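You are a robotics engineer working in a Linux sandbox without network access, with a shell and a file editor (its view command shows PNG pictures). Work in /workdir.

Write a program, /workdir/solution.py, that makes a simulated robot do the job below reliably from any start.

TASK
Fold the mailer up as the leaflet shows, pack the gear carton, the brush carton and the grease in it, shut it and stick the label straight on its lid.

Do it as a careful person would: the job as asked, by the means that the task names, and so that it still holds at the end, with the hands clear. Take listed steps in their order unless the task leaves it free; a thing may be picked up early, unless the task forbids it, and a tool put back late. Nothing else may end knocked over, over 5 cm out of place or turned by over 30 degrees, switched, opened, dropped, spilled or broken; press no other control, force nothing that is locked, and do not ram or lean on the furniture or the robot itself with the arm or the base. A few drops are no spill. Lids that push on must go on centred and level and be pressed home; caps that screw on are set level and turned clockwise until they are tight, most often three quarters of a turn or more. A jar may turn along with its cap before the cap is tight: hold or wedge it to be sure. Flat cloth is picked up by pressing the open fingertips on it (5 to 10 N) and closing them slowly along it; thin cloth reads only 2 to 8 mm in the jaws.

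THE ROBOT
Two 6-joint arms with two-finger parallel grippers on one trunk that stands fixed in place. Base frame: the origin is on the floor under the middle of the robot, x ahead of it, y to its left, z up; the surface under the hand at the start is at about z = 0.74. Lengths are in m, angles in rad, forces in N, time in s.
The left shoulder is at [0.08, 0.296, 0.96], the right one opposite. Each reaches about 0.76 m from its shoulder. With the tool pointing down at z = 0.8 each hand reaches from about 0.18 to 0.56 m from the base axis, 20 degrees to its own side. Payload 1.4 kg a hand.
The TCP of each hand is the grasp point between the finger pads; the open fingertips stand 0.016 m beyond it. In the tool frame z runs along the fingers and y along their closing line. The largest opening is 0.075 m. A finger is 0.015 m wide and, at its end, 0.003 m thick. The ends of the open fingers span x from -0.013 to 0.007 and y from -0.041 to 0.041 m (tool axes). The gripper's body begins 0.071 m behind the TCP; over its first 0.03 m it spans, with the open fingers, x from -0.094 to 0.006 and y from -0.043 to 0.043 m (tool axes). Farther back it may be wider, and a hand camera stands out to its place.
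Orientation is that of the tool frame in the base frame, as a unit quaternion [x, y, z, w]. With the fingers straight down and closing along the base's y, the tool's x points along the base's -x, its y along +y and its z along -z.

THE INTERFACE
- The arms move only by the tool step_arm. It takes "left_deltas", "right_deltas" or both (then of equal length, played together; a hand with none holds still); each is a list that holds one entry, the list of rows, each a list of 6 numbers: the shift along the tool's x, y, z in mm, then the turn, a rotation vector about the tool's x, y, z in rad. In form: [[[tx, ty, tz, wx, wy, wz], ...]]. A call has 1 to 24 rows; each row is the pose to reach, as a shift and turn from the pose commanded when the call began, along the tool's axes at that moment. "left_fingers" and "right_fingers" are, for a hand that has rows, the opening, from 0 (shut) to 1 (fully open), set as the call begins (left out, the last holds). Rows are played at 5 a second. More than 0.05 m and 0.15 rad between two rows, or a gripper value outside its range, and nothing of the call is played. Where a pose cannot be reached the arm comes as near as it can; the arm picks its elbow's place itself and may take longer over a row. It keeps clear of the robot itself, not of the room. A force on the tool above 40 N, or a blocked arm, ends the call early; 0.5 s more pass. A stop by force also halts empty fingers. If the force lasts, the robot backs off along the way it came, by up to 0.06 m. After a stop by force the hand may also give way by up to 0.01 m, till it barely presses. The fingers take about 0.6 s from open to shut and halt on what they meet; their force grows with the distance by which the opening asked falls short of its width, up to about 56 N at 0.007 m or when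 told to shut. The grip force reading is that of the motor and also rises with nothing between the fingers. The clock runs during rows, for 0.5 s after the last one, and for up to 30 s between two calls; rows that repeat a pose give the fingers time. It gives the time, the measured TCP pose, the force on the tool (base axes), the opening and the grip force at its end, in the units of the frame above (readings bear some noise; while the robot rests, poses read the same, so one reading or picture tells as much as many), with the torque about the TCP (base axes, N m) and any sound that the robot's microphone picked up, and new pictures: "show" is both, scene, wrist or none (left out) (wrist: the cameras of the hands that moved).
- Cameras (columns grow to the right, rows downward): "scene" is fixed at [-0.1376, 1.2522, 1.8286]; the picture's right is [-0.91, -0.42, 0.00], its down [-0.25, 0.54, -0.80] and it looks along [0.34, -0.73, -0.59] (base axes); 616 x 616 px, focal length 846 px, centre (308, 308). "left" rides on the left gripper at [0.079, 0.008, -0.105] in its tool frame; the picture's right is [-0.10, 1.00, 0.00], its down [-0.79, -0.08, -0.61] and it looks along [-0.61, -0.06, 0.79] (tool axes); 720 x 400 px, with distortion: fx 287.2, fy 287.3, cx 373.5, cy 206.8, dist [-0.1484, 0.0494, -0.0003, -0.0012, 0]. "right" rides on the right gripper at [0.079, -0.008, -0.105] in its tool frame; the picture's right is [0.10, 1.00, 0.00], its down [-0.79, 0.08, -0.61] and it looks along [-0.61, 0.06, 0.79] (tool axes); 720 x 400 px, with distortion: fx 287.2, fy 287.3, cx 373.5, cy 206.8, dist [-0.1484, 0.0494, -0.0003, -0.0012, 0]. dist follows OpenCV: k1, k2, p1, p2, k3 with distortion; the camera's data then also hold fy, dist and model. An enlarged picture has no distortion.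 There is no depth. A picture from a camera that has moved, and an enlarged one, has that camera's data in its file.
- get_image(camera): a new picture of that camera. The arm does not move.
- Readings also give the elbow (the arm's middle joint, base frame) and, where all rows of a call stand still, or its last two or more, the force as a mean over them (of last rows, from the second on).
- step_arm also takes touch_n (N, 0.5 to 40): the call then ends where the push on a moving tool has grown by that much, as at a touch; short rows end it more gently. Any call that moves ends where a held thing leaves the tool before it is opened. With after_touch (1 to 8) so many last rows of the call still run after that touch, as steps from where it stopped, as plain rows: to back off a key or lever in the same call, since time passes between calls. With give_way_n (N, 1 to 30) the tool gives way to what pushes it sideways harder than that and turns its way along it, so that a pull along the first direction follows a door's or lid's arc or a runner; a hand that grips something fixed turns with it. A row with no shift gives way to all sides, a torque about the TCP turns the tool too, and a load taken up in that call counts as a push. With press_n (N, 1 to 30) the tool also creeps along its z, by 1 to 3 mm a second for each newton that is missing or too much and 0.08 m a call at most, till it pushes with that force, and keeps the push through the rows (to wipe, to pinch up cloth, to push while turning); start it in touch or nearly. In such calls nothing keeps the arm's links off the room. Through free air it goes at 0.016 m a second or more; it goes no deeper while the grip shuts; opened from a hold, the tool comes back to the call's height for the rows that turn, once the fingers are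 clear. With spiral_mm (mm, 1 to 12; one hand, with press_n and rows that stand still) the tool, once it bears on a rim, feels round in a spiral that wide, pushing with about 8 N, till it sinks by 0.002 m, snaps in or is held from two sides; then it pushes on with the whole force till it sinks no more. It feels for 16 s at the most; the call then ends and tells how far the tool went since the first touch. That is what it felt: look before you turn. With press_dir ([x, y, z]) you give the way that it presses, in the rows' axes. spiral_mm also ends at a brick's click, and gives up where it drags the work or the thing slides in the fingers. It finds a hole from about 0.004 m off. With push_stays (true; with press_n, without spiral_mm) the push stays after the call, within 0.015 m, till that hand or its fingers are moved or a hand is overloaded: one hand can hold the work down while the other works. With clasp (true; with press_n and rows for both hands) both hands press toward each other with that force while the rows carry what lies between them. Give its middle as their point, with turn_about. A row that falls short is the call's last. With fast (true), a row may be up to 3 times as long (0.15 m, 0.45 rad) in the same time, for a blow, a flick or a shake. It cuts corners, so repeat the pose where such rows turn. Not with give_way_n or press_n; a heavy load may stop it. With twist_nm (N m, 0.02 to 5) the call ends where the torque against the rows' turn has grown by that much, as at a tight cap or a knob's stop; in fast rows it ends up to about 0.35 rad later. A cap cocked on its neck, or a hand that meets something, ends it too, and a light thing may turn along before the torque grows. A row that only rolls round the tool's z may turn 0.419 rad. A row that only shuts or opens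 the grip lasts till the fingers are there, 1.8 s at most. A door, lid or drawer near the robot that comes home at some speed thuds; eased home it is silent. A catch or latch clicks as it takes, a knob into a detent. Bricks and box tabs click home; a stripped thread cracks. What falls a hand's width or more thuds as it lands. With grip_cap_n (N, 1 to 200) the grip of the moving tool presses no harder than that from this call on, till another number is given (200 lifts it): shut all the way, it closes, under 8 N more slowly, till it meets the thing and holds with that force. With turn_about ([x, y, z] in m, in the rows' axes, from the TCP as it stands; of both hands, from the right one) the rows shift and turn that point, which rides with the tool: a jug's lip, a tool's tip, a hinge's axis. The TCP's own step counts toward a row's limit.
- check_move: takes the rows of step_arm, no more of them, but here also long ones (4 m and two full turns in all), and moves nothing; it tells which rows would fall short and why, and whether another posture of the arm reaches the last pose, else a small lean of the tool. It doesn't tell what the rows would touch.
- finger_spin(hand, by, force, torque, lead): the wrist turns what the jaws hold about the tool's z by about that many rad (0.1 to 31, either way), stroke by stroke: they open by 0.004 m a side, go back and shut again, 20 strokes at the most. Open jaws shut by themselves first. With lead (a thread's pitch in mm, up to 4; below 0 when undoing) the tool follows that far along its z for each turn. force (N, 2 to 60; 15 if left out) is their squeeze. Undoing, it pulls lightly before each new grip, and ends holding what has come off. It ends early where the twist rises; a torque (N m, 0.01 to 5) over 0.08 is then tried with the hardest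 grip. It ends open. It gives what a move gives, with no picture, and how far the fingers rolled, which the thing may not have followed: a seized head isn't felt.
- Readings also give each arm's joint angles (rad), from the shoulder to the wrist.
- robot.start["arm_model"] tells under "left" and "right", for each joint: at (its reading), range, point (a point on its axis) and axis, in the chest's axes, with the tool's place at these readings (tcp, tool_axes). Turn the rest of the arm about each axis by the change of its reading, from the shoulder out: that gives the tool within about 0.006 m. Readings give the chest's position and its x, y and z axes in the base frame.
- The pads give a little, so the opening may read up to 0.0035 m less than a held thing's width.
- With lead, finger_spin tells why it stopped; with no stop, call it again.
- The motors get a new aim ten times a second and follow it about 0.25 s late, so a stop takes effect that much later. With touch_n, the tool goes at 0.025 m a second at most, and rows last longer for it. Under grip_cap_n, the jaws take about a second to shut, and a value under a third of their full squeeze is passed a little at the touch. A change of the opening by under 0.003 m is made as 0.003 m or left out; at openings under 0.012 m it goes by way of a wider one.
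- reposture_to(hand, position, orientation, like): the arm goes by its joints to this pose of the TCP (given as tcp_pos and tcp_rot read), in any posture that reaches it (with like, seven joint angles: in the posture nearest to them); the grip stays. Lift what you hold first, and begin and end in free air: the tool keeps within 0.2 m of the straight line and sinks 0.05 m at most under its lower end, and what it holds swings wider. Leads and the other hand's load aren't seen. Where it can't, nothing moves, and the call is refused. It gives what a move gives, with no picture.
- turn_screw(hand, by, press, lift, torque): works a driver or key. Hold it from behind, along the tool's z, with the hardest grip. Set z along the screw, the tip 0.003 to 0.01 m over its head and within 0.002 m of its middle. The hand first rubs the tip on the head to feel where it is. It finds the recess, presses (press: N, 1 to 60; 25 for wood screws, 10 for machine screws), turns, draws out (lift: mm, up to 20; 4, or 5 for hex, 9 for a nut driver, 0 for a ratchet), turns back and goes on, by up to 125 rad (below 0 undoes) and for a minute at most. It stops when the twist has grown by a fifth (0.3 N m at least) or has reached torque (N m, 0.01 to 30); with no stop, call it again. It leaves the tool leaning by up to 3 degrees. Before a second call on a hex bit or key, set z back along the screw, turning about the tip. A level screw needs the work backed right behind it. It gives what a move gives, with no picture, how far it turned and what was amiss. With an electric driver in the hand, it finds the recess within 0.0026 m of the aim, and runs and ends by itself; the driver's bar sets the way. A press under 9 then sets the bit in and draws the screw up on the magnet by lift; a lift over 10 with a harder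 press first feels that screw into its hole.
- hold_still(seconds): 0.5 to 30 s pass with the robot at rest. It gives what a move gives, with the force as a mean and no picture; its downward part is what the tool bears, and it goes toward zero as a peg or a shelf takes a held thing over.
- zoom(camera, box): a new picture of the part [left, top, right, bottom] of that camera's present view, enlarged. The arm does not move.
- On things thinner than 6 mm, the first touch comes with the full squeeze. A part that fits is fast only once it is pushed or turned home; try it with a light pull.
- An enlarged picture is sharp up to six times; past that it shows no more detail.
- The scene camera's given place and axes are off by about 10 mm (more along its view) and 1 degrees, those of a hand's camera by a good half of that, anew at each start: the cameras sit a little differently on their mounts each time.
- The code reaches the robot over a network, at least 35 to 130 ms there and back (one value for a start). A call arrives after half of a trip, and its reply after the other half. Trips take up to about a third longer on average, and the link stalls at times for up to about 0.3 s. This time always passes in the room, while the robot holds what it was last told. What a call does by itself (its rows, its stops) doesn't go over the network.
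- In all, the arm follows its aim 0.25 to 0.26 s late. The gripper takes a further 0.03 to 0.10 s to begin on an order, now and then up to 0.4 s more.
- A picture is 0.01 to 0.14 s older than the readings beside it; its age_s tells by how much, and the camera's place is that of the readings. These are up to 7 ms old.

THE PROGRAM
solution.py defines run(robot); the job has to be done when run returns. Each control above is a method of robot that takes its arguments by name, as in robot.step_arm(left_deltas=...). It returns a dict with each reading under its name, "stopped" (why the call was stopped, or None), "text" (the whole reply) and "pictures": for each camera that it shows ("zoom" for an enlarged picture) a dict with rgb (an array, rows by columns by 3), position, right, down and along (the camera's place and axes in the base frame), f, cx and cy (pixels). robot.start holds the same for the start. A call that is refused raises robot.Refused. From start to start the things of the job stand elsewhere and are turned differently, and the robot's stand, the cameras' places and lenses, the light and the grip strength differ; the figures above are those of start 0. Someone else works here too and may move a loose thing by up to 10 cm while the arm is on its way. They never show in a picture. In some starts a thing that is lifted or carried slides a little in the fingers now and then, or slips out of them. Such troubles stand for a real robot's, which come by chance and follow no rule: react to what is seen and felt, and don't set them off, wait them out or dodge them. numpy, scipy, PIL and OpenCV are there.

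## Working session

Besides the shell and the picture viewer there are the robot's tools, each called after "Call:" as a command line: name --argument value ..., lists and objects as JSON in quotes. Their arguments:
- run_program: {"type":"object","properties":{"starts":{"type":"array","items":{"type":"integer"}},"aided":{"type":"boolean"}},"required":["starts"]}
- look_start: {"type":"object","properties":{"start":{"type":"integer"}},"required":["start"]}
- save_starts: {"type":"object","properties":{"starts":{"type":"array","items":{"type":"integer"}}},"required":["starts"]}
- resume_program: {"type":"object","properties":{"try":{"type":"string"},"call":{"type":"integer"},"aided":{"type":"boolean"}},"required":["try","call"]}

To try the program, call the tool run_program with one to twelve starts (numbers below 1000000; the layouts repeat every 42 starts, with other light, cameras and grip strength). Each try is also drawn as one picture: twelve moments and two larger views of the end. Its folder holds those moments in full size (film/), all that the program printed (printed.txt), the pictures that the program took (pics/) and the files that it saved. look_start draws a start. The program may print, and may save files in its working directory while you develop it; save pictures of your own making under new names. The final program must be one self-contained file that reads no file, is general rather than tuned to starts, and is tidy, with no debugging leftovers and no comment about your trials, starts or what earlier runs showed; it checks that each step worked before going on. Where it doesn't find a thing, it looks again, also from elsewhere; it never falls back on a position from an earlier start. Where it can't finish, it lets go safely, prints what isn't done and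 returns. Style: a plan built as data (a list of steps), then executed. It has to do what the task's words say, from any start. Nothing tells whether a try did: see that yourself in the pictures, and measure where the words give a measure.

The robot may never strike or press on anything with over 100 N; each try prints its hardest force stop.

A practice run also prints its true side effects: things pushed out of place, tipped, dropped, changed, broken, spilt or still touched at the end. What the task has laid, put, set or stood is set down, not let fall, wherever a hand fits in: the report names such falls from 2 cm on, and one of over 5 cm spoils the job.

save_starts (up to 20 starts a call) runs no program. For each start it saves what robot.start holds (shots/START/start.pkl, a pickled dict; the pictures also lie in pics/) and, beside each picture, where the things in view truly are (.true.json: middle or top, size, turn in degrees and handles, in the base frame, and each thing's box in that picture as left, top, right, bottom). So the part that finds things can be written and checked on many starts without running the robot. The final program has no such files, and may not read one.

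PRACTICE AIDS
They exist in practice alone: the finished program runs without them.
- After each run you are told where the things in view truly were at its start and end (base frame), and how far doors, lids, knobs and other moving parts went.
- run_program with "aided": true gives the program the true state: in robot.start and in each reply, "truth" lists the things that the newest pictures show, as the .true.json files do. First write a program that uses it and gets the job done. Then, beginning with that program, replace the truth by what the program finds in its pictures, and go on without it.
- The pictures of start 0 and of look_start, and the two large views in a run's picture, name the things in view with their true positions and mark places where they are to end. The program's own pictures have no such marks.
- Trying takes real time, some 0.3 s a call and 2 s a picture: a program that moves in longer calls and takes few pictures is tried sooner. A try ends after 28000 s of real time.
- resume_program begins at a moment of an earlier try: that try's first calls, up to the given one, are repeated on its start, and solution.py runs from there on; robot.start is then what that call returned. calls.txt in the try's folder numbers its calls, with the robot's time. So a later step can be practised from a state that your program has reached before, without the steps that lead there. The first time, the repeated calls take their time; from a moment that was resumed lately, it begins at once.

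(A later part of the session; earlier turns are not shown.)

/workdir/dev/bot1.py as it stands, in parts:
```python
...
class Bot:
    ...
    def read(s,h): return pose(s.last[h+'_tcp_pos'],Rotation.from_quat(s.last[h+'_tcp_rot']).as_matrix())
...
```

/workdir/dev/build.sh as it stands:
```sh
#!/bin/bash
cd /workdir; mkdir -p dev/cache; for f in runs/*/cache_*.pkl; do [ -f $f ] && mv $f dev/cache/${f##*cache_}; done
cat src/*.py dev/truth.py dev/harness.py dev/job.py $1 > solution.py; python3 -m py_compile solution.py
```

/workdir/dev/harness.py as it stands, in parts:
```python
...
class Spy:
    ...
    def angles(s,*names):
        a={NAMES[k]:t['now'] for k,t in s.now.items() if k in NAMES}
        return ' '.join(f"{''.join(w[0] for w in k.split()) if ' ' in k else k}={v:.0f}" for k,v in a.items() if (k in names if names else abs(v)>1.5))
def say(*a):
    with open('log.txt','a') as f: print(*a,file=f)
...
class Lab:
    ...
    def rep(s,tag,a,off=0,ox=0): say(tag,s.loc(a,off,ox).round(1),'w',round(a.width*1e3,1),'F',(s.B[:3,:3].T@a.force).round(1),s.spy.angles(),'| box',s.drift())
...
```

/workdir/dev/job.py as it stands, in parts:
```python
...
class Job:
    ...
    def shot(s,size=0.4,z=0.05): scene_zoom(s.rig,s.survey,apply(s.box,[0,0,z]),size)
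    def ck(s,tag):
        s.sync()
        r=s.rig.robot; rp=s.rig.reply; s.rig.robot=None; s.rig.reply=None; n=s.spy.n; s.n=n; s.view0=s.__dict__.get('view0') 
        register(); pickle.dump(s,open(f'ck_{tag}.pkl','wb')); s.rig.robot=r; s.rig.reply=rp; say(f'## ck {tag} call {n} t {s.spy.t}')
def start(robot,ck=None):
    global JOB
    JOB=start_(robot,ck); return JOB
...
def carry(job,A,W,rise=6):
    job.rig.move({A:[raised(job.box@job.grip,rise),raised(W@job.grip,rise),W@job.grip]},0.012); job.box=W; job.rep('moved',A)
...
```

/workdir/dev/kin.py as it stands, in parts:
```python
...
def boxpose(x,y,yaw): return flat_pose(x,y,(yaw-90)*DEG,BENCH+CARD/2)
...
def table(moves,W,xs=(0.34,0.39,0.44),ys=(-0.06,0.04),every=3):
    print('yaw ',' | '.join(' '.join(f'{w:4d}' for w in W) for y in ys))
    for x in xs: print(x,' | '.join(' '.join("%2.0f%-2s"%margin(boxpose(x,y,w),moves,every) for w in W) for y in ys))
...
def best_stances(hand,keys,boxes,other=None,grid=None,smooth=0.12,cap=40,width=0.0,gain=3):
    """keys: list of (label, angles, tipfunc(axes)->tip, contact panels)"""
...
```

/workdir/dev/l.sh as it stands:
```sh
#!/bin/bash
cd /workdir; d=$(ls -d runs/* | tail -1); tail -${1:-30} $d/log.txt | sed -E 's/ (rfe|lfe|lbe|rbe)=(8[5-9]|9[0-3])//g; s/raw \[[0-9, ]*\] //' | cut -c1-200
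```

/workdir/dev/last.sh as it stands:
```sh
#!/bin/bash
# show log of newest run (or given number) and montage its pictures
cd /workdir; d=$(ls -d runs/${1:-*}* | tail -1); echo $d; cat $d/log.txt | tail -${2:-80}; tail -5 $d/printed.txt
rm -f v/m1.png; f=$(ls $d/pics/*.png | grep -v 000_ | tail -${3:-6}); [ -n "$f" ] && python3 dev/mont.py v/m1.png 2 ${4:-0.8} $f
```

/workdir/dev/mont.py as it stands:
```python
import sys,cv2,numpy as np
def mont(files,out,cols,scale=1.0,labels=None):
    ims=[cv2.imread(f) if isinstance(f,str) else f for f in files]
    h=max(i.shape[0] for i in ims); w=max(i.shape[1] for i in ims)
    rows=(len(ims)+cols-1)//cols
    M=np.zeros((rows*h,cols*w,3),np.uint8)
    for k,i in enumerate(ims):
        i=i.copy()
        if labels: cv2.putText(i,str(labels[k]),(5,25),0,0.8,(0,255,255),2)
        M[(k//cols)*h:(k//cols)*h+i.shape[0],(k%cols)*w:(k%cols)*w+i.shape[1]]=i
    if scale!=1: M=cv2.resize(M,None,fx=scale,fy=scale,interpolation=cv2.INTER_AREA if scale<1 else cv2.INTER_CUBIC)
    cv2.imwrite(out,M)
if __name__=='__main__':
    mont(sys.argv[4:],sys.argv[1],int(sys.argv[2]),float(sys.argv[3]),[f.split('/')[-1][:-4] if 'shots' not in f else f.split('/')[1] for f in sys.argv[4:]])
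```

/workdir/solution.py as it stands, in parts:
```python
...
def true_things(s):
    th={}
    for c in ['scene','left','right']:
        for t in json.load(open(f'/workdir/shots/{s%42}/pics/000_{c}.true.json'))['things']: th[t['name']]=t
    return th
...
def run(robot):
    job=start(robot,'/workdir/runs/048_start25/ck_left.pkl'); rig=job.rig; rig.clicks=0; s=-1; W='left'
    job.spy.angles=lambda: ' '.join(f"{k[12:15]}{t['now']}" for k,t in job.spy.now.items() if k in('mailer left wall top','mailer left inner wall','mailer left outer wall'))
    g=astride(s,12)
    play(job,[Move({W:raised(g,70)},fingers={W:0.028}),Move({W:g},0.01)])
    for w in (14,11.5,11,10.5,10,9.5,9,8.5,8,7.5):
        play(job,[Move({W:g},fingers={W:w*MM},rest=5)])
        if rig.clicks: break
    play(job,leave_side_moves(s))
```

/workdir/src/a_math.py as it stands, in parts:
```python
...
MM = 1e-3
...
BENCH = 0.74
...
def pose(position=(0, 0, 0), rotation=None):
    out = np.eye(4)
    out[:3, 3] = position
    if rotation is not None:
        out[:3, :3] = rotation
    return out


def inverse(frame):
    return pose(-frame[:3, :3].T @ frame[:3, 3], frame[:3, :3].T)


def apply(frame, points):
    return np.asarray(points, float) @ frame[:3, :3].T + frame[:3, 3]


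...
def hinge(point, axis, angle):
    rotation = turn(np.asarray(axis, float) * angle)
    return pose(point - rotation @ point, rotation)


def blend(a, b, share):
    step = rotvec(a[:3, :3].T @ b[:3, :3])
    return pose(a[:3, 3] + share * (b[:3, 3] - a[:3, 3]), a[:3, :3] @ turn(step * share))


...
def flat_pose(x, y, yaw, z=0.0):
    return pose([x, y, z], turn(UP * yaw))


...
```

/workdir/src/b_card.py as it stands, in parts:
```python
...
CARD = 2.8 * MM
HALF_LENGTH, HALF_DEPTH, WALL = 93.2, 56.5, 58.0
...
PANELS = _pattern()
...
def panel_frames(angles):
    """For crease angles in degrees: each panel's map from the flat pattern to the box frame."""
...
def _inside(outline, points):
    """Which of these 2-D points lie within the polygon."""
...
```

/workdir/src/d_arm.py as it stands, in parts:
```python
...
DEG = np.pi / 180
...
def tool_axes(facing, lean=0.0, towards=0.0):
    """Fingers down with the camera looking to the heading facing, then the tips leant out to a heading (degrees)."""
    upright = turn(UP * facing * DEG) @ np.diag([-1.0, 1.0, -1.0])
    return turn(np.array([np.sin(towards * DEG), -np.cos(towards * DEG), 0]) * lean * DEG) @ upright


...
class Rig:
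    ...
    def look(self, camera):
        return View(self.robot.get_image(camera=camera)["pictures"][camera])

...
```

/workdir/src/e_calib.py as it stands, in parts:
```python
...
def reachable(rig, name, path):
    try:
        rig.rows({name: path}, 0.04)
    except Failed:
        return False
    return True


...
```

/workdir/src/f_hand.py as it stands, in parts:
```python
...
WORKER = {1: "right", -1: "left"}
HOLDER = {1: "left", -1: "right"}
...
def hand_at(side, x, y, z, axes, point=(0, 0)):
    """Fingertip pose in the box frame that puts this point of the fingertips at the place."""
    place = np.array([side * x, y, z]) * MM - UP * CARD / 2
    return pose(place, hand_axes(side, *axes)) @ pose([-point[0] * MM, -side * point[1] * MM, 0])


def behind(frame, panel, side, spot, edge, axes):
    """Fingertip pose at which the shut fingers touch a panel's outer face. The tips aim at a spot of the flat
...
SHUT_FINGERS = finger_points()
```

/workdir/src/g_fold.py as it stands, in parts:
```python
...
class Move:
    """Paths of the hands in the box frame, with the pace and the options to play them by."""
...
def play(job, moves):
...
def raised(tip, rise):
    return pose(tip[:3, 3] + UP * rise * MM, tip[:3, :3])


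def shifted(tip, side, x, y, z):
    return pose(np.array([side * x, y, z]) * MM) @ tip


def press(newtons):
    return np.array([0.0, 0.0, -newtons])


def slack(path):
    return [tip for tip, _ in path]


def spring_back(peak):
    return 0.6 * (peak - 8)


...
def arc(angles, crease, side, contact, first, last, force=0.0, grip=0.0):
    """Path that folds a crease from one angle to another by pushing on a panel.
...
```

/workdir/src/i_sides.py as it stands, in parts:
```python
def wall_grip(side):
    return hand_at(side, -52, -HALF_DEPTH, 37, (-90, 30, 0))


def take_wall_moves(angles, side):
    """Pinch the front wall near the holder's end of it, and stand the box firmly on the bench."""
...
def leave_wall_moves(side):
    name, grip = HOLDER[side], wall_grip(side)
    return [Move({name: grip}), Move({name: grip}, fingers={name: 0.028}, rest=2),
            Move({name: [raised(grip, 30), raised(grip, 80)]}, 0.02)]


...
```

View /workdir/runs/051_start25/film.png

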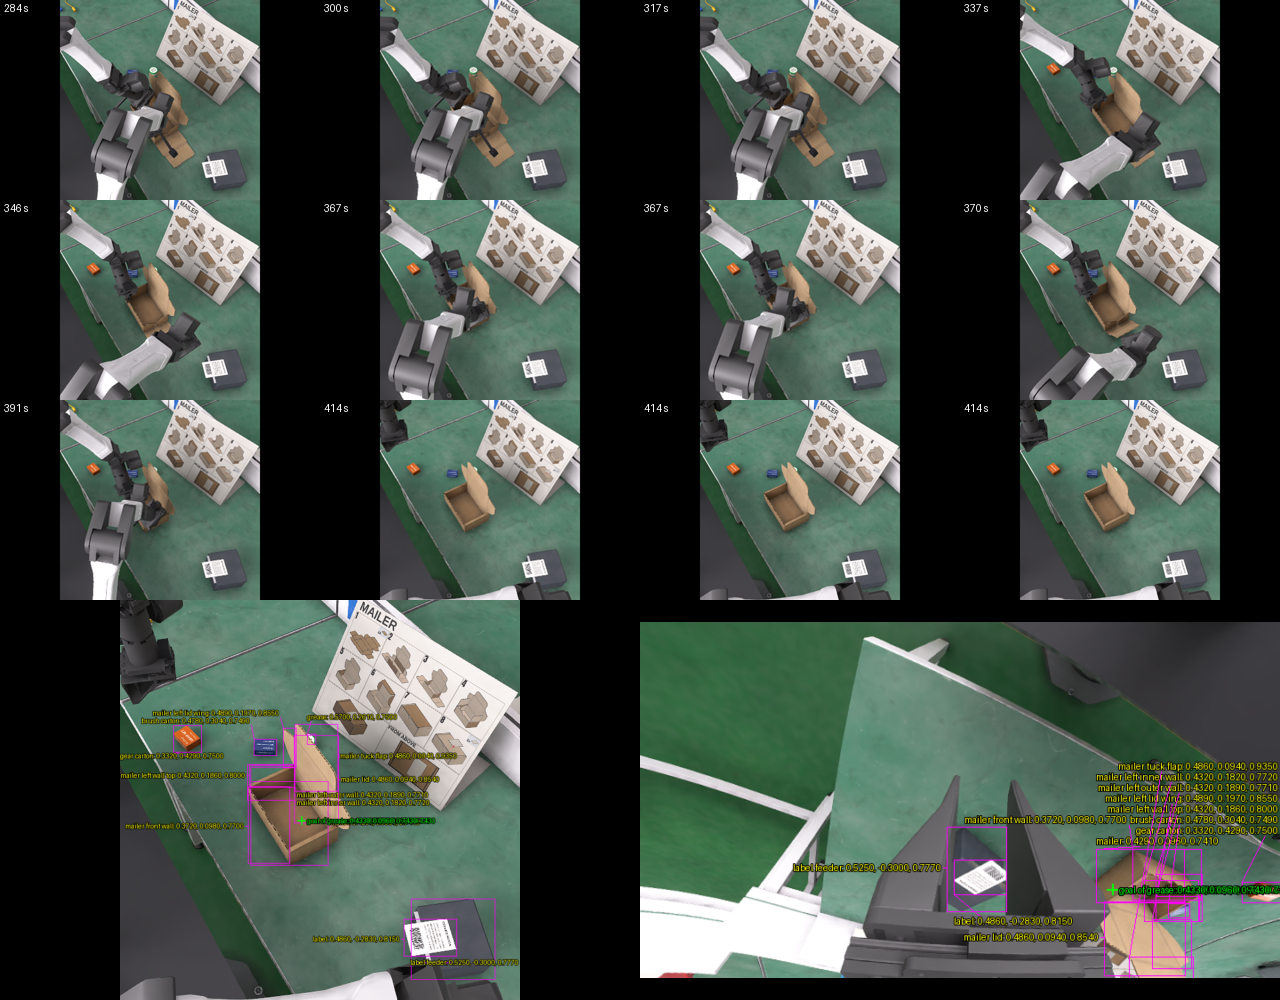

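```bash
cd /workdir && cat dev/lib.py && cat > dev/t14.py <<'E'
exec(open('/workdir/dev/kin.py').read())
import sys
BODYA={'front':90,'back':90}
for s in ('left','right'): BODYA.update({s+' front ear':90,s+' back ear':90,s+' outer':90,s+' top':82,s+' inner':98})
def tuck_grip(side,x=-40,pitch=30,roll=0,z=186):
    return hinge(np.array([0,56.5,167.7])*MM,[1,0,0],roll*DEG)@hand_at(side,x,56.5,z,(-90,pitch,0))
def contact_fn(ang,panel,spot,edge):
    def fn(ax):
        F=panel_frames(ang)[panel]
        t=behind(F,panel,1,spot,edge,ax)
        p=apply(inverse(F)@t,SHUT_FINGERS); d=np.where(_inside(PANELS[panel][3],p[:,:2]/MM),p[:,2],-1)
        ok=d.max()>-0.5 and SHUT_FINGERS[d.argmax(),2]>-0.024 and np.linalg.norm(apply(inverse(F),t[:3,3])[:2]-np.array(spot)*MM)<0.006
        return t if ok else None
    return fn
if __name__=='__main__':
  mode=sys.argv[1]
  print(np.degrees([arms['left'].chain.low,arms['left'].chain.high]).round())
  if mode=='hold':
    for p in (30,45):
      for r in (0,40,80):
        print('pitch',p,'roll',r); table([Move({'left':tuck_grip(1,-40,p,r)})],range(-45,46,15),(0.36,0.40,0.44),(-0.04,0.08))
  if mode=='wing':
    keys=[(a,{**BODYA,'right wing':a},contact_fn({**BODYA,'right wing':a},'right wing',(122,181),(130,181)),('right wing',)) for a in (0,30,60,90,120,150)]
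    grid=[(f,p,r) for f in range(-45,121,15) for p in (0,15,30,45,55) for r in range(-30,61,15)]
    best_stances('right',keys,[boxpose(0.40,0.04,-8),boxpose(0.41,0.0,8)],('left',tuck_grip(1,-45,45)),grid)
E
python3 dev/t14.py hold; time python3 dev/t14.py wing
```

```text
import os; os.environ['OMP_NUM_THREADS']='1'; os.environ['OPENBLAS_NUM_THREADS']='1'
import json,pickle,glob,sys
sys.path.insert(0,'/workdir/dev')
from mont import mont
for f in sorted(glob.glob('/workdir/src/*.py')): exec(compile(open(f).read(),f,'exec'))
exec(open('/workdir/dev/truth.py').read())
[[-148.  -88.    2.  -88.    2. -118.]
 [ 173.  118.  175.   88.  178.  118.]]
pitch 30 roll 0
yaw   -45  -30  -15    0   15   30   45 |  -45  -30  -15    0   15   30   45
0.36 -9lx -9l4 63l4 99   99   99   99   | -9l4 18l4 62l4 99   99   99   99  
0.4 -9lx -9lx 15l4 87l4 99   99   99   | -9lx -9l4 37l4 84l4 99   99   99  
0.44 -9lx -9lx -9lx 43l4 99   99   99   | -9lx -9lx -8l4 59l4 99   99   99  
pitch 30 roll 40
yaw   -45  -30  -15    0   15   30   45 |  -45  -30  -15    0   15   30   45
0.36 66l6 99   99   99   99   97lp 76lp | -3l6 64l6 99   99   99   97lp 76lp
0.4 54l6 99   99   99   99   99   99   | -9l6 56l6 99   99   99   99   99  
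0.44 44l6 99   99   99   99   99   99   | -9l6 49l6 99   99   99   99   99  
pitch 30 roll 80
yaw   -45  -30  -15    0   15   30   45 |  -45  -30  -15    0   15   30   45
0.36 65lp 43l4 35l4 42lp 45lp 42lp 29l5 | 57l6 26l4 -3l4 -9l4  6l4 42lp 33lp
0.4 85l6 60l4 47lp 43lp 45lp 53lp 41l5 | 53l6 48l4 19l4  9l4 19l4 47lp 45lp
0.44 82l6 79l4 65lp 53lp 50lp 54lp 56l5 | 50l6 69l4 40l4 28l4 33l4 47lp 57lp
pitch 45 roll 0
yaw   -45  -30  -15    0   15   30   45 |  -45  -30  -15    0   15   30   45
0.36 -9lx  3l4 99   99   99   99   76lp | -9l4 -7l4 62l4 99   99   99   76lp
0.4 -9lx -9lx 65l4 99   99   99   99   | -9lx -9l4 36l4 99   99   99   99  
0.44 -9lx -9lx -9lx 99   99   99   99   | -9lx -9lx -8l4 88l4 99   99   99  
pitch 45 roll 40
yaw   -45  -30  -15    0   15   30   45 |  -45  -30  -15    0   15   30   45
0.36 27l6 99   99   99   99   84lp 59lp | -9l6 17l6 95l6 99   86lp 79lp 59lp
0.4 14l6 90l6 99   99   99   99   81lp | -9l6 10l6 88l6 99   99   99   81lp
0.44  1l6 80l6 99   99   99   99   99   | -9l6  4l6 83l6 99   99   99   99  
pitch 45 roll 80
yaw   -45  -30  -15    0   15   30   45 |  -45  -30  -15    0   15   30   45
0.36 74l6 51l4 25l4 15l4 24l4 35lp 29lp | -9l6 62lp  7l4 -9l4 -9l4 -9l4 29lp
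0.4 68l6 71l4 43l4 31l4 35l4 39lp 46lp | -9l6 64l6 31l4 -1l4 -9l4 -4l4 30l4
0.44 62l6 92l4 62l4 47l4 43lp 40lp 45lp | -9l6 62l6 53l4 22l4  8l4 13l4 37l4
[[-148.  -88.    2.  -88.    2. -118.]
 [ 173.  118.  175.   88.  178.  118.]]
0 (45, 55, -15) 40tuck (best 40, n 117)
30 (45, 55, -15) 40p (best 40, n 166)
60 (45, 55, -15) 40p (best 40, n 186)
90 (45, 55, -15) 40p (best 40, n 158)
120 (45, 55, -15) 40p (best 40, n 124)
150 (45, 55, -15) 40lid (best 40, n 68)
const: (45,55,-15):40 (60,45,-30):40 (60,45,-15):40 (60,55,-30):40 (60,55,-15):40 (75,45,-30):40 (75,45,-15):40 (75,55,-30):40 (75,55,-15):40 (90,45,-30):40 (90,45,-15):40 (90,55,-30):40 (90,55,-15):40 (105,30,-30):40 (-15,30,45):40 (-45,0,60):39 (-30,15,60):37 (45,55,0):36 (120,15,-30):32 (105,45,-30):32 (-30,15,45):32 (-45,0,45):30 (90,30,-30):30 (30,55,30):29 (30,55,15):28 (15,45,45):28 (-15,30,60):28 (30,55,0):27 (15,45,60):27 (75,30,-30):26
real	0m29.919s
user	0m29.828s
sys	0m0.068s
```

```bash
cd /workdir && python3 - <<'E'
exec(open('dev/lib.py').read())
th=true_things(25)
for n,t in th.items():
    if not n.startswith('mailer '): print(n,{k:v for k,v in t.items() if k not in('box','name')})
print(th['mailer lid']); print(th['mailer tuck flap']); print(th['mailer left lid wing'])
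E
sed -n '/^def ready/,/^def run/p' runs/051_start25/solution.py; sed -n '/^def run/,$p' runs/033_start25/solution.py;  sed -n '/^def run/,$p' runs/046_start25/solution.py
```

```text
mailer {'centre': [0.378, 0.029, 0.741], 'size': [0.186, 0.113, 0.003], 'yaw': -98.0, 'tilt': 0, 'foot_top_z': [0.74, 0.743]}
gear carton {'centre': [0.332, 0.429, 0.75], 'size': [0.056, 0.04, 0.02], 'yaw': 99.0, 'tilt': 0, 'foot_top_z': [0.74, 0.76]}
brush carton {'centre': [0.478, 0.304, 0.749], 'size': [0.05, 0.034, 0.018], 'yaw': 145.0, 'tilt': 0, 'foot_top_z': [0.74, 0.758]}
grease {'centre': [0.57, 0.261, 0.75], 'size': [0.042, 0.042, 0.02], 'yaw': 3.0, 'tilt': 0, 'foot_top_z': [0.74, 0.76]}
label {'centre': [0.486, -0.283, 0.815], 'size': [0.056, 0.08, 0.0], 'yaw': -114.0, 'tilt': 0, 'foot_top_z': [0.815, 0.816]}
label feeder {'centre': [0.525, -0.3, 0.777], 'size': [0.12, 0.118, 0.075], 'yaw': -114.0, 'tilt': 0, 'foot_top_z': [0.74, 0.815]}
def ready(job,s): play(job,[Move({WORKER[s]:hand_at(s,190,-40,140,(0,30,15))})])
def reseat(job,s):
    H=HOLDER[s]; play(job,[Move({H:(wall_grip(s),press(8))})])
def run(robot):
def run(robot):
    job=start(robot,'/workdir/runs/030_start25/ck_tilted.pkl'); rig=job.rig; s=1
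    play(job,[Move({'left':raised(floor_hold(s),80)})])
    play(job,hold_down('left',floor_hold(s),44))
    play(job,[Move({'right':hand_at(s,120,-110,120,(90,30,-10))})])
    play(job,front_moves(job.angles,s,148)); job.angles['front']=85
    play(job,[Move({'right':hand_at(s,190,0,120,(30,20,0))})]); play(job,lift_off('left',floor_hold(s))); s=-1
    play(job,[Move({'left':hand_at(s,170,60,140,(40,10,30))})]); job.look(); job.rep('front'); job.ck('front')
    play(job,hold_down('right',chain_hold(s),36))
    play(job,back_moves(job.angles,s,146)); job.angles['back']=85
    play(job,[Move({'left':hand_at(s,200,-20,150,(-50,20,0))})]); rig.look('left'); job.rep('seen'); play(job,lift_off('right',chain_hold(s))); park(rig); job.look(); job.rep('walls'); job.ck('walls')
def run(robot):
    job=start(robot,'/workdir/runs/033_start25/ck_front.pkl'); rig=job.rig; s=-1
    job.angles.update(front=83,back=26)
    play(job,hold_down('right',chain_hold(s),36))
    play(job,back_moves(job.angles,s,150)); job.angles['back']=85; job.angles['lid']=3
    play(job,lift_off('right',chain_hold(s))); job.look(); job.rep('walls')
    for s in (1,-1):
        H,W=HOLDER[s],WORKER[s]
        ready(job,s); ready(job,-s)
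        play(job,take_wall_moves(job.angles,s)); job.angles['front']=90
        if s==1: job.grip=wall_grip(s); carry(job,H,boxpose(0.43,0.04,2),1); play(job,[Move({H:(job.grip,press(8))})])
        job.look(); job.angles['front']=90
        for end in ('back','front'):
            play(job,ear_moves(job.angles,s,end,161)); job.angles[f'{W} {end} ear']=90; job.angles['back']=72
        ready(job,s)
        if s==1: play(job,leave_wall_moves(s)); job.angles['front']=83
    job.look(); job.ck('ears')
    play(job,raise_side_moves(job.angles,s)); job.angles['left outer']=48; job.look(); job.ck('raised')
    play(job,square_back_moves(job.angles,s)); job.angles['back']=85; ready(job,s); job.look(); job.rep('squared'); job.shot(0.35); job.ck('squared')Traceback (most recent call last):
  File "<stdin>", line 5, in <module>
KeyError: 'mailer lid'
```

```bash
cd /workdir && cat > src/j_pack.py <<'E'


# ---------------------------------------------------------------- packing

def item_grasp(item, facing, pitch):
    """Fingertip pose round a thing whose frame lies in the middle of its underside, x along its length."""
    return item @ pose([0, 0, 6 * MM], tool_axes(facing, pitch, facing))


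def pick_moves(name, grasp, width):
    return [Move({name: [raised(grasp, 90), raised(grasp, 35)]}, fingers={name: min(width + 0.026, 0.075)}, grip_cap_n=200),
            Move({name: grasp}, 0.008),
            Move({name: grasp}, fingers={name: 0.0}, grip_cap_n=15, rest=6),
            Move({name: [raised(grasp, 15), raised(grasp, 100)]}, 0.02, carrying=True)]


def put_moves(name, grasp, width):
    return [Move({name: [raised(grasp, 95), raised(grasp, 15)]}, 0.02, carrying=True),
            Move({name: (grasp, press(1))}, 0.004, carrying=True),
            Move({name: grasp}, fingers={name: width + 0.008}, grip_cap_n=200, rest=2),
            Move({name: [raised(grasp, 25), raised(grasp, 95)]}, 0.015)]
E
cat > src/k_lid.py <<'E'


# ---------------------------------------------------------------- wings, tuck flap and lid

def tuck_grip(side, bend=0.0):
    """The holder's pinch on the tuck flap of the upright lid, bent forward by so many degrees."""
    crease = np.array([0, HALF_DEPTH, 167.7]) * MM
    return hinge(crease, [1, 0, 0], bend * DEG) @ hand_at(side, -35, HALF_DEPTH, 190, (-90, 35, 0))


def take_tuck_moves(angles, side):
    name, grip = HOLDER[side], tuck_grip(side)
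    over = panel_frames(angles)["tuck"] @ inverse(panel_frames({"back": 90})["tuck"]) @ grip
    over[:3, :3] = grip[:3, :3]
    return [Move({name: [shifted(over, side, -50, 0, 35), shifted(over, side, -25, 0, 15)]}, fingers={name: 0.05}, grip_cap_n=200),
            Move({name: over}, 0.012),
            Move({name: [blend(over, grip, 0.5), grip]}, 0.004, fingers={name: 0.0}, rest=4),
            Move({name: (grip, press(4))}, 0.005)]


def leave_tuck_moves(side, bend=0.0):
    name, grip = HOLDER[side], tuck_grip(side, bend)
    return [Move({name: grip}, 0.012), Move({name: grip}, fingers={name: 0.03}, rest=2),
            Move({name: [grip @ pose([0, 0, -0.06]), shifted(grip, side, -90, -40, 30)]}, 0.02)]


def wing_moves(angles, side, peak):
    """Push a wing round from behind, far enough for it to spring back to about square."""
    name, wing = WORKER[side], WORKER[side] + " wing"
    contact = (wing, (121, 181), (130, 181), {0: (90, 45, 0), 90: (75, 45, -12), 150: (55, 50, -15)})
    path = arc(angles, wing, side, contact, angles[wing], peak, 1.8)
    back = slack(arc(angles, wing, side, contact, peak - 8, spring_back(peak) - 25))
    first = shifted(path[0][0], side, 0, 10, 0)
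    return [Move({name: [shifted(first, side, 60, -30, 20), shifted(first, side, 45, 0, 10), first]}, 0.02, fingers={name: 0.0}),
            Move({name: path}, 0.008, exact=True, dwell=2),
            Move({name: back + [shifted(back[-1], side, 50, -20, 20)]}, 0.012)]


def bend_tuck_moves(side, peak):
    name = HOLDER[side]
    return [Move({name: [(tuck_grip(side, bend), press(3)) for bend in np.linspace(0, peak, 9)]}, 0.012, dwell=2),
            Move({name: [tuck_grip(side, bend) for bend in np.linspace(peak, spring_back(peak), 5)]}, 0.012)]
E
cat > dev/e1.py <<'E'

def ready(job,s): play(job,[Move({WORKER[s]:hand_at(s,190,-40,140,(0,30,15))})])
def run(robot):
    job=start(robot,'/workdir/runs/051_start25/ck_sides.pkl'); rig=job.rig; rig.clicks=0; s=1
    job.angles.update({'front':90,'back':89,'lid':1,'right top':82,'right inner':98,'left top':82,'left inner':98})
    ready(job,-1); play(job,take_wall_moves(job.angles,s)); job.grip=wall_grip(s); carry(job,'left',boxpose(0.40,0.02,0),1); play(job,leave_wall_moves(s)); job.look()
    th=true_things(25)
    for n,x,w,turnby in (('gear carton',45,0.056,90),('brush carton',0,0.05,90),('grease',-45,0.042,0)):
        t=th[n]; I=inverse(job.box)@flat_pose(*t['centre'][:2],t['yaw']*DEG,BENCH); S=flat_pose(x*MM,0,-np.pi/2,CARD/2)
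        opts=[(f,p) for p in (20,25,15) for f in ((90,-90) if turnby else range(-30,31,15))]
        for f,p in opts:
            g=item_grasp(I,f,p)
            if reachable(rig,'left',[job.box@raised(g,90),job.box@g]): break
        else: say('none',n); continue
        say(n,f,p); mv=pick_moves('left',g,w); play(job,mv)
        put=item_grasp(S,90,p)
        play(job,[Move({'left':shifted(put,1,-130,-20,100)},carrying=True)]+put_moves('left',put,w)); ready(job,-1)
    job.look(); job.shot(0.3); say({n:(apply(inverse(job.box),job.spy.truth[n]['centre'])*1e3).round() for n in('gear carton','brush carton','grease')}); job.ck('packed')
E
bash dev/build.sh dev/e1.py && python3 dev/dry.py 25 1 | cut -c1-160
```

```text
. 
. 
. L:left top=9 L:left inner=9
. L:front=-1 L:left top=9 L:left inner=9
. L:front=-1 L:left top=9 L:left inner=9
moved L:front=-1 L:left top=9 L:left inner=9
. L:front=-1 L:left top=9 L:left inner=9
. L:left top=9 L:left inner=9
. 
gear carton -90 20
. body l=14
. body l=13 L:gear carton=4
. body l=23 L:gear carton=-5
. body l=16 L:gear carton=-5
. 
. 
. L:floor=4 L:left top=10 L:left inner=10
. L:floor=4 L:front=4 L:back=5 L:lid=0 L:right wing=0 L:left top=10 L:left inner=10
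. L:lid=0 L:tuck=0 L:right wing=0
. L:lid=7 L:tuck=-1
brush carton -90 20
. 
. L:brush carton=7
. L:brush carton=-5
. L:brush carton=-4
. 
. 
. L:floor=4
. L:floor=4 L:front=7 L:back=7 L:lid=3
. L:lid=3 L:tuck=3
. L:lid=9 L:tuck=-1
grease -30 20
. 
. L:grease=0
. L:grease=-5
. L:grease=-5
. 
. 
. L:floor=4
. L:floor=4 L:lid=7 L:left wing=7
. L:lid=7 L:tuck=7 L:left wing=7
. L:tuck=-0
{'gear carton': array([-409.,  -68.,    9.]), 'brush carton': array([-284.,   78.,    8.]), 'grease': array([-241.,  170.,    9.])}
## ck packed call 229 t 89.90000000000002

dry ok: calls 39 pics 1 t 90
```

```bash
cd /workdir && sed -i 's/flat_pose(x\*MM,0,-np.pi\/2,CARD\/2)/flat_pose(x*MM,-0.004,-np.pi\/2,CARD\/2)/; s/((90,-90) if turnby/((-90,90) if turnby/; s/for p in (20,25,15)/for p in (15,20,25)/' dev/e1.py && python3 - <<'E'
s=open('/workdir/dev/e1.py').read()
s=s.replace("for n,x,w,turnby in (('gear carton',45,0.056,90),('brush carton',0,0.05,90),('grease',-45,0.042,0))","for n,x,w,turnby in (('brush carton',47,0.05,90),('grease',2,0.042,0),('gear carton',-44,0.056,90))").replace("for p in (15,20,25)","for p in ((20,25) if x>-10 else (10,5))")
open('/workdir/dev/e1.py','w').write(s)
E
bash dev/build.sh dev/e1.py && python3 dev/dry.py 25 1 | cut -c1-160 | grep -v '^\. $' | tail -32
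```

```text
moved L:front=-1 L:left top=9 L:left inner=9
. L:front=-1 L:left top=9 L:left inner=9
. L:left top=9 L:left inner=9
brush carton -90 20
. L:brush carton=7
. L:brush carton=-5
. L:brush carton=-4
. L:tuck=7
. L:right top=10 L:right inner=10 L:floor=4
. L:floor=4 L:front=3 L:lid=7 L:right top=10 L:right inner=10 L:right wing=7
. L:front=9 L:lid=7 L:right wing=7 L:tuck=7
. L:tuck=-1
grease -30 20
. L:grease=0
. L:grease=-5
. L:grease=-5
. L:floor=4
. L:floor=4 L:front=7
. L:tuck=-1
gear carton -90 10
. body l=20
. body l=16 L:gear carton=4
. body l=16 L:gear carton=-5
. body l=19 L:gear carton=-5
. L:floor=5
. L:floor=5 L:front=4 L:lid=4
. L:front=8 L:lid=4 L:tuck=4
. L:lid=8 L:tuck=-1
{'gear carton': array([-409.,  -68.,    9.]), 'brush carton': array([-284.,   78.,    8.]), 'grease': array([-241.,  170.,    9.])}
## ck packed call 230 t 91.80000000000004

dry ok: calls 40 pics 1 t 92
```

```bash
cd /workdir && python3 - <<'E'
s=open('/workdir/dev/e1.py').read()
s=s.replace("put_moves('left',put,w)); ready(job,-1)","put_moves('left',put,w)+[Move({'left':shifted(put,1,-130,-40,100)})])")
s=s.replace("    job.look(); job.shot(0.3); say(","    ready(job,-1); job.look(); job.shot(0.3); say(")
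s+='''    for s in (1,-1):
        H,W=HOLDER[s],WORKER[s]
        play(job,[Move({H:hand_at(s,-170,-10,200,(-70,30,0)),W:hand_at(s,200,-10,150,(70,35,0))})])
        play(job,take_tuck_moves(job.angles,s)); job.angles.update(lid=0,back=90)
        play(job,wing_moves(job.angles,s,152)); job.angles[W+' wing']=86; job.shot(0.35)
        if s==1: play(job,leave_tuck_moves(s)); job.look()
    play(job,[Move({W:hand_at(s,220,-10,150,(70,35,0))})]); job.ck('wings')
'''
open('/workdir/dev/e1.py','w').write(s)
E
bash dev/build.sh dev/e1.py && python3 dev/dry.py 25 1 | cut -c1-160 | sed -n '/ck packed/,$p'
```

```text
## ck packed call 231 t 91.50000000000003
. joint r=20
. 
. 
. L:tuck=-1
. L:tuck=-0
. R:right wing=10
. R:right wing=-1
. 
. L:tuck=-1
. 
. 
. 
. joint r=16
. 
. R:tuck=-1
. R:tuck=-1
. L:left wing=10
. L:left wing=-1
. 
. 
## ck wings call 255 t 136.70000000000002

dry ok: calls 61 pics 3 t 137
```

Call:
resume_program --try "runs/051_start25" --call 189 --aided true

```text
start 25: the program ran to its end; ended at 571 s after 70 calls; force stops 0; side effects: sp box flap is still touched; picture: runs/054_start25/film.png
truly, at the start (base frame, m): mailer middle [0.378, 0.029, 0.741], turned -98.0 degrees; gear carton middle [0.332, 0.429, 0.75], turned 99.0 degrees; mailer inside top [0.382, 0.028, 0.743], turned -98.0 degrees; brush carton middle [0.478, 0.304, 0.749], turned 145.0 degrees; grease middle [0.57, 0.261, 0.75], turned 3.0 degrees; label middle [0.486, -0.283, 0.815], turned -114.0 degrees; label feeder middle [0.525, -0.3, 0.777], turned -114.0 degrees; mailer right inner wall middle [0.351, -0.156, 0.741], turned to 0.0 degrees (shut 90.0, open 0.0); mailer right wall top middle [0.356, -0.124, 0.741], turned to 0.0 degrees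 (shut 90.0, open 0.0); mailer right outer wall middle [0.361, -0.092, 0.741], turned to -0.0 degrees (shut 90.0, open 0.0); mailer right front ear middle [0.278, -0.072, 0.741], turned to -0.0 degrees (shut 90.0, open 0.0); mailer right back ear middle [0.445, -0.097, 0.741], turned to 0.0 degrees (shut 90.0, open 0.0); mailer left inner wall middle [0.405, 0.214, 0.741], turned to 0.0 degrees (shut 90.0, open 0.0); mailer right lid wing middle [0.532, -0.098, 0.741], turned to 0.0 degrees (shut 90.0, open 0.0)
truly, at the end (base frame, m): mailer middle [0.384, 0.02, 0.742], turned -93.0 degrees; mailer inside top [0.388, 0.02, 0.743], turned -93.0 degrees; brush carton middle [0.376, -0.031, 0.752], turned -4.0 degrees; grease middle [0.385, 0.007, 0.753], turned -25.0 degrees; label middle [0.486, -0.283, 0.815], turned -114.0 degrees; mailer tuck flap middle [0.443, 0.017, 0.935], turned to 1.2 degrees (shut 90.0, open 0.0); mailer right lid wing middle [0.416, -0.065, 0.856], turned to 86.8 degrees (shut 90.0, open 0.0); mailer lid middle [0.442, 0.017, 0.854], turned to -0.8 degrees (shut 90.0, open 0.0); mailer left lid wing middle [0.425, 0.101, 0.856], turned to 88.3 degrees (shut 90.0, open 0.0); mailer right wall top middle [0.379, -0.07, 0.8], turned to 82.8 degrees (shut 90.0, open 0.0); mailer left wall top middle [0.389, 0.11, 0.8], turned to 80.5 degrees (shut 90.0, open 0.0); mailer back wall middle [0.44, 0.017, 0.771], turned to 89.9 degrees (shut 90.0, open 0.0); mailer right back ear middle [0.41, -0.072, 0.769], turned to 89.5 degrees (shut 90.0, open 0.0); mailer right inner wall middle [0.379, -0.066, 0.772], turned to 96.4 degrees (shut 90.0, open 0.0); mailer right outer wall middle [0.379, -0.073, 0.771], turned to 89.6 degrees (shut 90.0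, open 0.0); mailer left outer wall middle [0.389, 0.114, 0.771], turned to 89.6 degrees (shut 90.0, open 0.0)
truly, parts that move: mailer right inner wall turns from 90 (shut) to 0 (open) degrees: 0 at the start, 0 to 99.6 on the way, 96.4 at the end; mailer right wall top turns from 90 (shut) to 0 (open) degrees: 0 at the start, -0.3 to 98.9 on the way, 82.8 at the end; mailer right outer wall turns from 90 (shut) to 0 (open) degrees: -0 at the start, -0 to 90.4 on the way, 89.6 at the end; mailer right front ear turns from 90 (shut) to 0 (open) degrees: -0 at the start, -0 to 90.6 on the way, 89.5 at the end; mailer right back ear turns from 90 (shut) to 0 (open) degrees: 0 at the start, 0 to 90 on the way, 89.5 at the end; mailer left inner wall turns from 90 (shut) to 0 (open) degrees: 0 at the start, 0 to 110.7 on the way, 98.7 at the end; mailer right lid wing turns from 90 (shut) to 0 (open) degrees: 0 at the start, 0 to 154.6 on the way, 86.8 at the end; mailer left outer wall turns from 90 (shut) to 0 (open) degrees: 90.4 at the start, 89.6 to 90.4 on the way, 89.6 at the end
```

```bash
cd /workdir && sed -i 's/s\/raw/s\/ (lo|ro|front|back)=(89|90)\/\/g; s\/ (lt|rt)=8[0-3]\/\/g; s\/ (li|ri)=9[6-9]\/\/g; s\/raw/' dev/l.sh && bash dev/l.sh 70 | awk 'NR<7 || NR>24' && bash dev/last.sh "" 0 4 0.7 >/dev/null
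```

```text
. L [-186 -44 139] m [-4 4 1] F [-0.1 -0.1 0.9] w 27.5 0 | box [0 0 0] 0 0
. L [-53 -58 65] m [1 2 2] F [0.2 0. 0.9] w 31.6 0 | box [0 0 0] 0 0
. L [-54 -60 36] m [2 4 1] F [0.4 0.2 0.4] w 31.6 0 | box [0 0 0] 0 0
. L [-54 -59 35] m [2 2 2] F [0. -0.5 1.9] w 2.7 54 | box [0 -2 1] 0 0
. L [-55 -59 34] m [3 2 3] F [0.2 -0.3 -6.6] w 2.7 54 | box [0 -2 1] 0 0
moved L [-56 -61 35] m [4 4 2] F [0.7 0. 0.4] w 2.7 54 | box [-2 -4 0] 1 0
. L [-241 172 102] m [2 2 4] F [0.6 0. 0.9] w 40.8 14 | box [-1 -5 -2] 0 0
. L [-131 -27 104] m [3 3 5] F [-0.2 -0.4 2.9] w 40.8 14 | box [-1 -6 -2] 0 0
. L [15 13 41] m [-13 -17 -17] F [0.2 -1.1 -3.9] w 40.8 14 | box [-1 -5 -2] 2 1
. L [16 16 22] m [-14 -20 -13] F [-0.7 -1.7 -2.9] w 40.8 14 | box [-1 -5 -2] 0 0 back=88 lid=-11
. L [7 4 9] m [-5 -8 0] F [-1. -1.6 1.9] w 49.7 0 | box [-2 -5 -2] 3 3 back=88
. L [-1 -5 99] m [3 1 5] F [0.1 -0.4 1.8] w 50.0 0 | box [-2 -6 -2] 0 0
. L [-130 -48 108] m [2 4 1] F [0.3 0.2 0.2] w 50.0 0 | box [-2 -6 -2] 0 0
gear carton -90 10
. L [-410 -65 43] m [2 2 -2] F [0.6 0.5 -1.3] w 74.8 0 | box [-1 -5 -2] 0 0
. L [-410 -66 9] m [3 3 -3] F [0.7 0.7 -2.2] w 74.8 0 | box [-1 -5 -2] 0 0
. L [-410 -66 7] m [2 3 -1] F [0.7 0.6 -0.6] w 55.6 10 | box [-1 -5 -2] 0 0
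. L [-410 -64 107] m [2 1 -1] F [0.6 0.6 -1.1] w 55.6 10 | box [-2 -5 -2] 0 0
. L [-176 -25 106] m [2 1 2] F [0.4 -0.2 1.3] w 55.6 9 | box [-2 -6 -2] 0 0
. L [-29 17 43] m [-15 -21 -19] F [-0.1 -0.8 -5.9] w 55.6 10 | box [-2 -4 -3] 5 5
. L [-23 27 38] m [-21 -31 -29] F [0. -0.6 -10. ] w 55.6 10 | box [-2 -3 -3] 9 9 lid=2
. L [-34 13 23] m [-10 -17 -14] F [0.1 -1.1 -4.2] w 63.7 0 | box [-2 -3 -3] 5 5 lid=-6
. L [-49 -4 102] m [5 0 2] F [1. -0.5 0.7] w 63.7 0 | box [-2 -4 -3] 0 0
. L [-176 -45 107] m [2 1 1] F [0.4 0. 0.7] w 63.7 0 | box [-2 -4 -3] 0 0
. L [-192 -42 137] m [2 2 3] F [0.2 -0.6 1.4] w 63.7 0 | box [-2 -4 -3] 0 0
{'gear carton': array([-20.,  20.,  21.]), 'brush carton': array([55., -6., 11.]), 'grease': array([18.,  1., 12.])}
## ck packed call 233 t 515.6
. L [-171 -12 198] m [1 2 2] F [0.3 0.1 0.6] w 63.7 0 R [203 -13 151] m [-3 3 -1] F [-1. 0.8 -1.9] w 27.8 0 | box [0 0 0] 0 0
. L [-57 62 203] m [-3 1 2] F [-0.2 -0.1 0.9] w 49.7 0 | box [0 0 1] 0 0
. L [-35 61 186] m [0 2 4] F [-0.3 -0.4 1.5] w 49.7 0 | box [0 0 0] 0 0
. L [-35 56 185] m [0 1 5] F [-0.6 -0.6 1.9] w 2.2 54 | box [0 0 0] 1 0
. L [-35 55 184] m [0 1 6] F [-0.9 -0.8 -1.8] w 2.2 54 | box [0 0 0] 1 0
. R [120 71 127] m [1 1 -1] F [-0.4 0.3 -0.4] w 0.0 42 | box [0 0 1] 0 0
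. R [51 34 127] m [0 0 -1] F [-1.6 2.5 -1. ] w 0.0 42 | box [0 -4 -1] 1 1 rw=155
. R [159 7 146] m [-1 0 0] F [-0.5 0.1 -0.2] w 0.0 41 | box [0 -3 0] 0 0 rw=87
. L [-36 53 185] m [1 4 5] F [-0.4 -0.1 1.6] w 2.2 55 | box [-1 -3 0] 1 0 rw=87
. L [-37 53 186] m [2 3 4] F [0.1 0.1 1. ] w 30.0 0 | box [-1 -3 0] 0 0 rw=87
. L [-124 14 216] m [-1 2 4] F [-0.5 -0.1 1.7] w 30.0 0 | box [-1 -3 0] 0 0 rw=87
. R [170 -10 201] m [0 0 -1] F [-0.5 0.3 -0.9] w 0.0 42 L [-203 -13 151] m [3 3 -1] F [1.4 1. -1.4] w 30.0 0 | box [0 0 0] 0 0 rw=87
. R [60 56 205] m [0 2 0] F [-0.4 0.2 -0.2] w 49.7 0 | box [0 0 0] 0 0 rw=87
. R [35 56 190] m [0 1 0] F [-0.5 0.3 -0.4] w 49.7 0 | box [0 0 0] 0 0 rw=87
. R [35 56 188] m [0 0 2] F [-0.1 0. 0.3] w 2.2 54 | box [0 0 0] 1 0 rw=87
. R [35 56 189] m [0 0 1] F [-0.1 0.1 -3.8] w 2.2 54 | box [1 0 1] 0 0 rw=87
. L [-119 71 121] m [-2 2 5] F [-0.9 -0.2 2. ] w 0.0 41 | box [1 0 0] 0 0 rw=87
. L [-50 35 121] m [1 1 4] F [-0.6 -1.2 2.8] w 0.0 41 | box [1 -3 1] 2 1 lw=156 rw=87
. L [-157 5 143] m [-1 2 3] F [-0.7 -0.6 1.7] w 0.0 41 | box [1 -3 1] 1 0 rw=87 lw=88
. L [-221 -11 149] m [1 1 1] F [0.4 -0. 0.8] w 0.0 41 | box [1 -3 1] 1 0 rw=87 lw=88
## ck wings call 259 t 570.5
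```

View /workdir/v/m1.png

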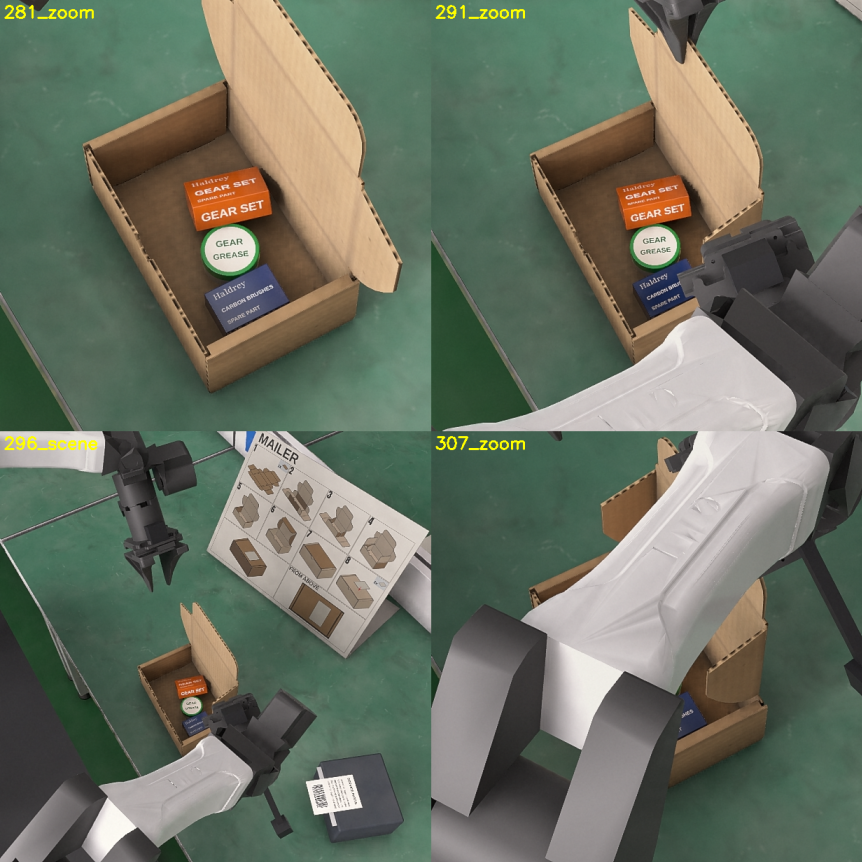

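```bash
cd /workdir && cat > dev/t15.py <<'E'
exec(open('/workdir/dev/t14.py').read().split("if __name__")[0])
for w in (0,20,35,50):
    B=boxpose(0.385,0.02,w); out=[]
    for x in (47,-44):
        g=item_grasp(flat_pose(x*MM,-0.004,-np.pi/2,CARD/2),90,20); m,q,c=why('left',B@g); p,r=c; p=apply(inverse(B),p[len(HC):]); r=r[len(HC):]
        d=np.sqrt((np.abs(p[:,0])-0.077).clip(0)**2+(p[:,1]-0.0565)**2+(p[:,2]-0.219).clip(0)**2)-r
        out.append((m,round(d.min()*1e3),d.argmin()))
    print(w,out)
BODYA.update({'left wing':88,'right wing':88})
stop=hand_at(1,0,65,30,(-90,30,0))
table([Move({'left':stop})],range(-30,31,15),(0.34,0.38,0.42),(-0.04,0.04))
keys=[]
for l,t in ((0,40),(25,48),(50,65),(55,110),(77,100)):
    a={**BODYA,'lid':l,'tuck':t}; keys.append(((l,t),a,contact_fn(a,'tuck',(0,259),(0,275)),('tuck',)))
grid=[(f,p,r) for f in range(-45,121,15) for p in (0,15,30,45,55) for r in range(-60,46,15)]
best_stances('right',keys,[boxpose(0.38,0.02,-3),boxpose(0.40,0.0,8)],('left',stop),grid)
E
python3 dev/t15.py
```

```text
0 [((np.float64(128.03508794343506), 'p'), -20, np.int64(11)), ((np.float64(128.03858452030642), 'p'), -25, np.int64(11))]
20 [((np.float64(123.46336298305219), 'p'), 0, np.int64(8)), ((np.float64(92.92594340437944), 'p'), -6, np.int64(11))]
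35 [((np.float64(104.47912448671885), 'p'), 5, np.int64(6)), ((np.float64(54.27234177327597), 'p'), 4, np.int64(6))]
50 [((np.float64(90.58277654827651), 'p'), 11, np.int64(6)), ((np.float64(27.382612678476665), 'p'), 11, np.int64(6))]
yaw   -30  -15    0   15   30 |  -30  -15    0   15   30
0.34 99   99   99   99   96lp | 99   99   99   99   96lp
0.38 92l4 99   99   99   99   | 99   99   99   99   99  
0.42 -9lx 99   99   99   99   | 77l4 99   99   99   99  
(0, 40) (75, 55, -15) 23aa (best 23, n 0)
(25, 48) (60, 55, -15) 26aa (best 38, n 37)
(50, 65) (75, 55, -15) 38p (best 40, n 36)
(55, 110) (75, 45, -15) 40lid (best 40, n 8)
(77, 100) (60, 30, 0) -0lid (best 0, n 0)
const: 
```

```bash
cd /workdir && cat >> src/k_lid.py <<'E'


def backstop(side):
    return hand_at(side, 0, HALF_DEPTH + 8, 30, (-90, 30, 0))


def tuck_in_moves(angles, side):
    """A finger on the tuck flap leads the lid down and the flap in behind the front wall; the holder backs the box."""
    worker, holder, stop = WORKER[side], HOLDER[side], backstop(side)
    contact = ("tuck", (0, 255), (0, 275), {0: (75, 50, -15)})

    def leading(*stages):
        return [arc({**angles, "lid": lid}, "tuck", side, contact, tuck, tuck, force)[0] for lid, tuck, force in stages]

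    now = angles["tuck"]
    down = leading(*np.linspace((angles["lid"], now, 0.3), (50, now + 20, 1.3), 7))
    first = leading((angles["lid"] - 4, now, 0))[0][0]
    curl = leading(*np.linspace((50, now + 20, 1.3), (52, 116, 3.8), 7))
    enter = leading((58, 116, 3.8), (64, 114, 3.8), (70, 108, 3.6))
    return [Move({worker: [shifted(first, side, 110, 0, 25), shifted(first, side, 30, 0, 20), first]}, 0.02, fingers={worker: 0.0}),
            Move({worker: down}, 0.012),
            Move({holder: [shifted(stop, side, -150, 15, 90), shifted(stop, side, -40, 15, 30), shifted(stop, side, 0, 8, 0), stop]},
                 0.02, fingers={holder: 0.0}),
            Move({worker: curl[:4]}, 0.006), Move({worker: curl[4:]}, 0.006, exact=True),
            Move({worker: enter[:1]}, 0.005), Move({worker: enter[1:2]}, 0.005), Move({worker: enter[2:]}, 0.005),
            Move({worker: [enter[-1][0], shifted(enter[-1][0], side, 0, -15, 3)]}, 0.005),
            Move({holder: [shifted(stop, side, 0, 12, 10), shifted(stop, side, -150, 15, 90)]}, 0.02)]


def press_lid_moves(angles, side):
    name = WORKER[side]
    contact = ("lid", (0, 208), (0, 208), {0: (60, 35, -10)})
    path = arc({**angles, "tuck": 95}, "lid", side, contact, angles["lid"] - 6, 90, 2.0)
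    return [Move({name: [shifted(path[0][0], side, 0, -45, 15), raised(path[0][0], 15)]}, 0.02),
            Move({name: path}, 0.005), Move({name: (path[-1][0], press(7))}, 0.005, dwell=2),
            Move({name: [path[-1][0], raised(path[-1][0], 40)]}, 0.008)]
E
cat > dev/e1.py <<'E'

def ready(job,s): play(job,[Move({WORKER[s]:hand_at(s,190,-40,140,(0,30,15))})])
def run(robot):
    job=start(robot,'/workdir/runs/054_start25/ck_wings.pkl'); rig=job.rig; s=-1; H,W=HOLDER[s],WORKER[s]
    job.angles.update({'lid':0,'tuck':0,'left wing':88,'right wing':87})
    play(job,bend_tuck_moves(s,80)); job.angles['tuck']=43; play(job,leave_tuck_moves(s,43)); play(job,[Move({H:hand_at(s,-190,20,150,(-90,30,0))})]); job.look(); job.shot(0.35); job.ck('bent')
    play(job,[Move({W:hand_at(s,200,0,230,(75,40,0))})])
    m=tuck_in_moves(job.angles,s)
    for k,mv in enumerate(m):
        if k==2: job.angles.update(lid=50,tuck=63)
        play(job,[mv])
        if k in(1,4,7): job.rig.look('scene'); job.rep('seen')
    job.look(); job.angles.update(lid=70,tuck=102); job.shot(0.3); job.ck('entered')
    play(job,press_lid_moves(job.angles,s)); job.angles.update(lid=90,tuck=90); ready(job,s); job.look(); job.rep('shut'); job.shot(0.3); job.ck('shut')
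E
bash dev/build.sh dev/e1.py && python3 dev/dry.py 25 1 | cut -c1-160
```

```text
. body r=-1 R:tuck=-1
. body r=-5 R:tuck=-1
. 
. 
. 
. 
## ck bent call 267 t 12.8
. 
. L:tuck=8
. L:tuck=-1
seen 
. R:lid=0 R:back=0
. L:tuck=-1
. L:tuck=-1
seen 
. L:tuck=-1
. L:lid=10 L:tuck=-1
. L:front=4 L:lid=9 L:tuck=-1
seen 
. L:front=4 L:tuck=-1
. 
## ck entered call 283 t 36.400000000000006
. 
. L:lid=-1 L:tuck=-1
. body l=21 L:lid=-1 L:tuck=-1
. L:lid=-1 L:tuck=-1
. 
shut 
## ck shut call 290 t 48.50000000000001

dry ok: calls 23 pics 6 t 49
```

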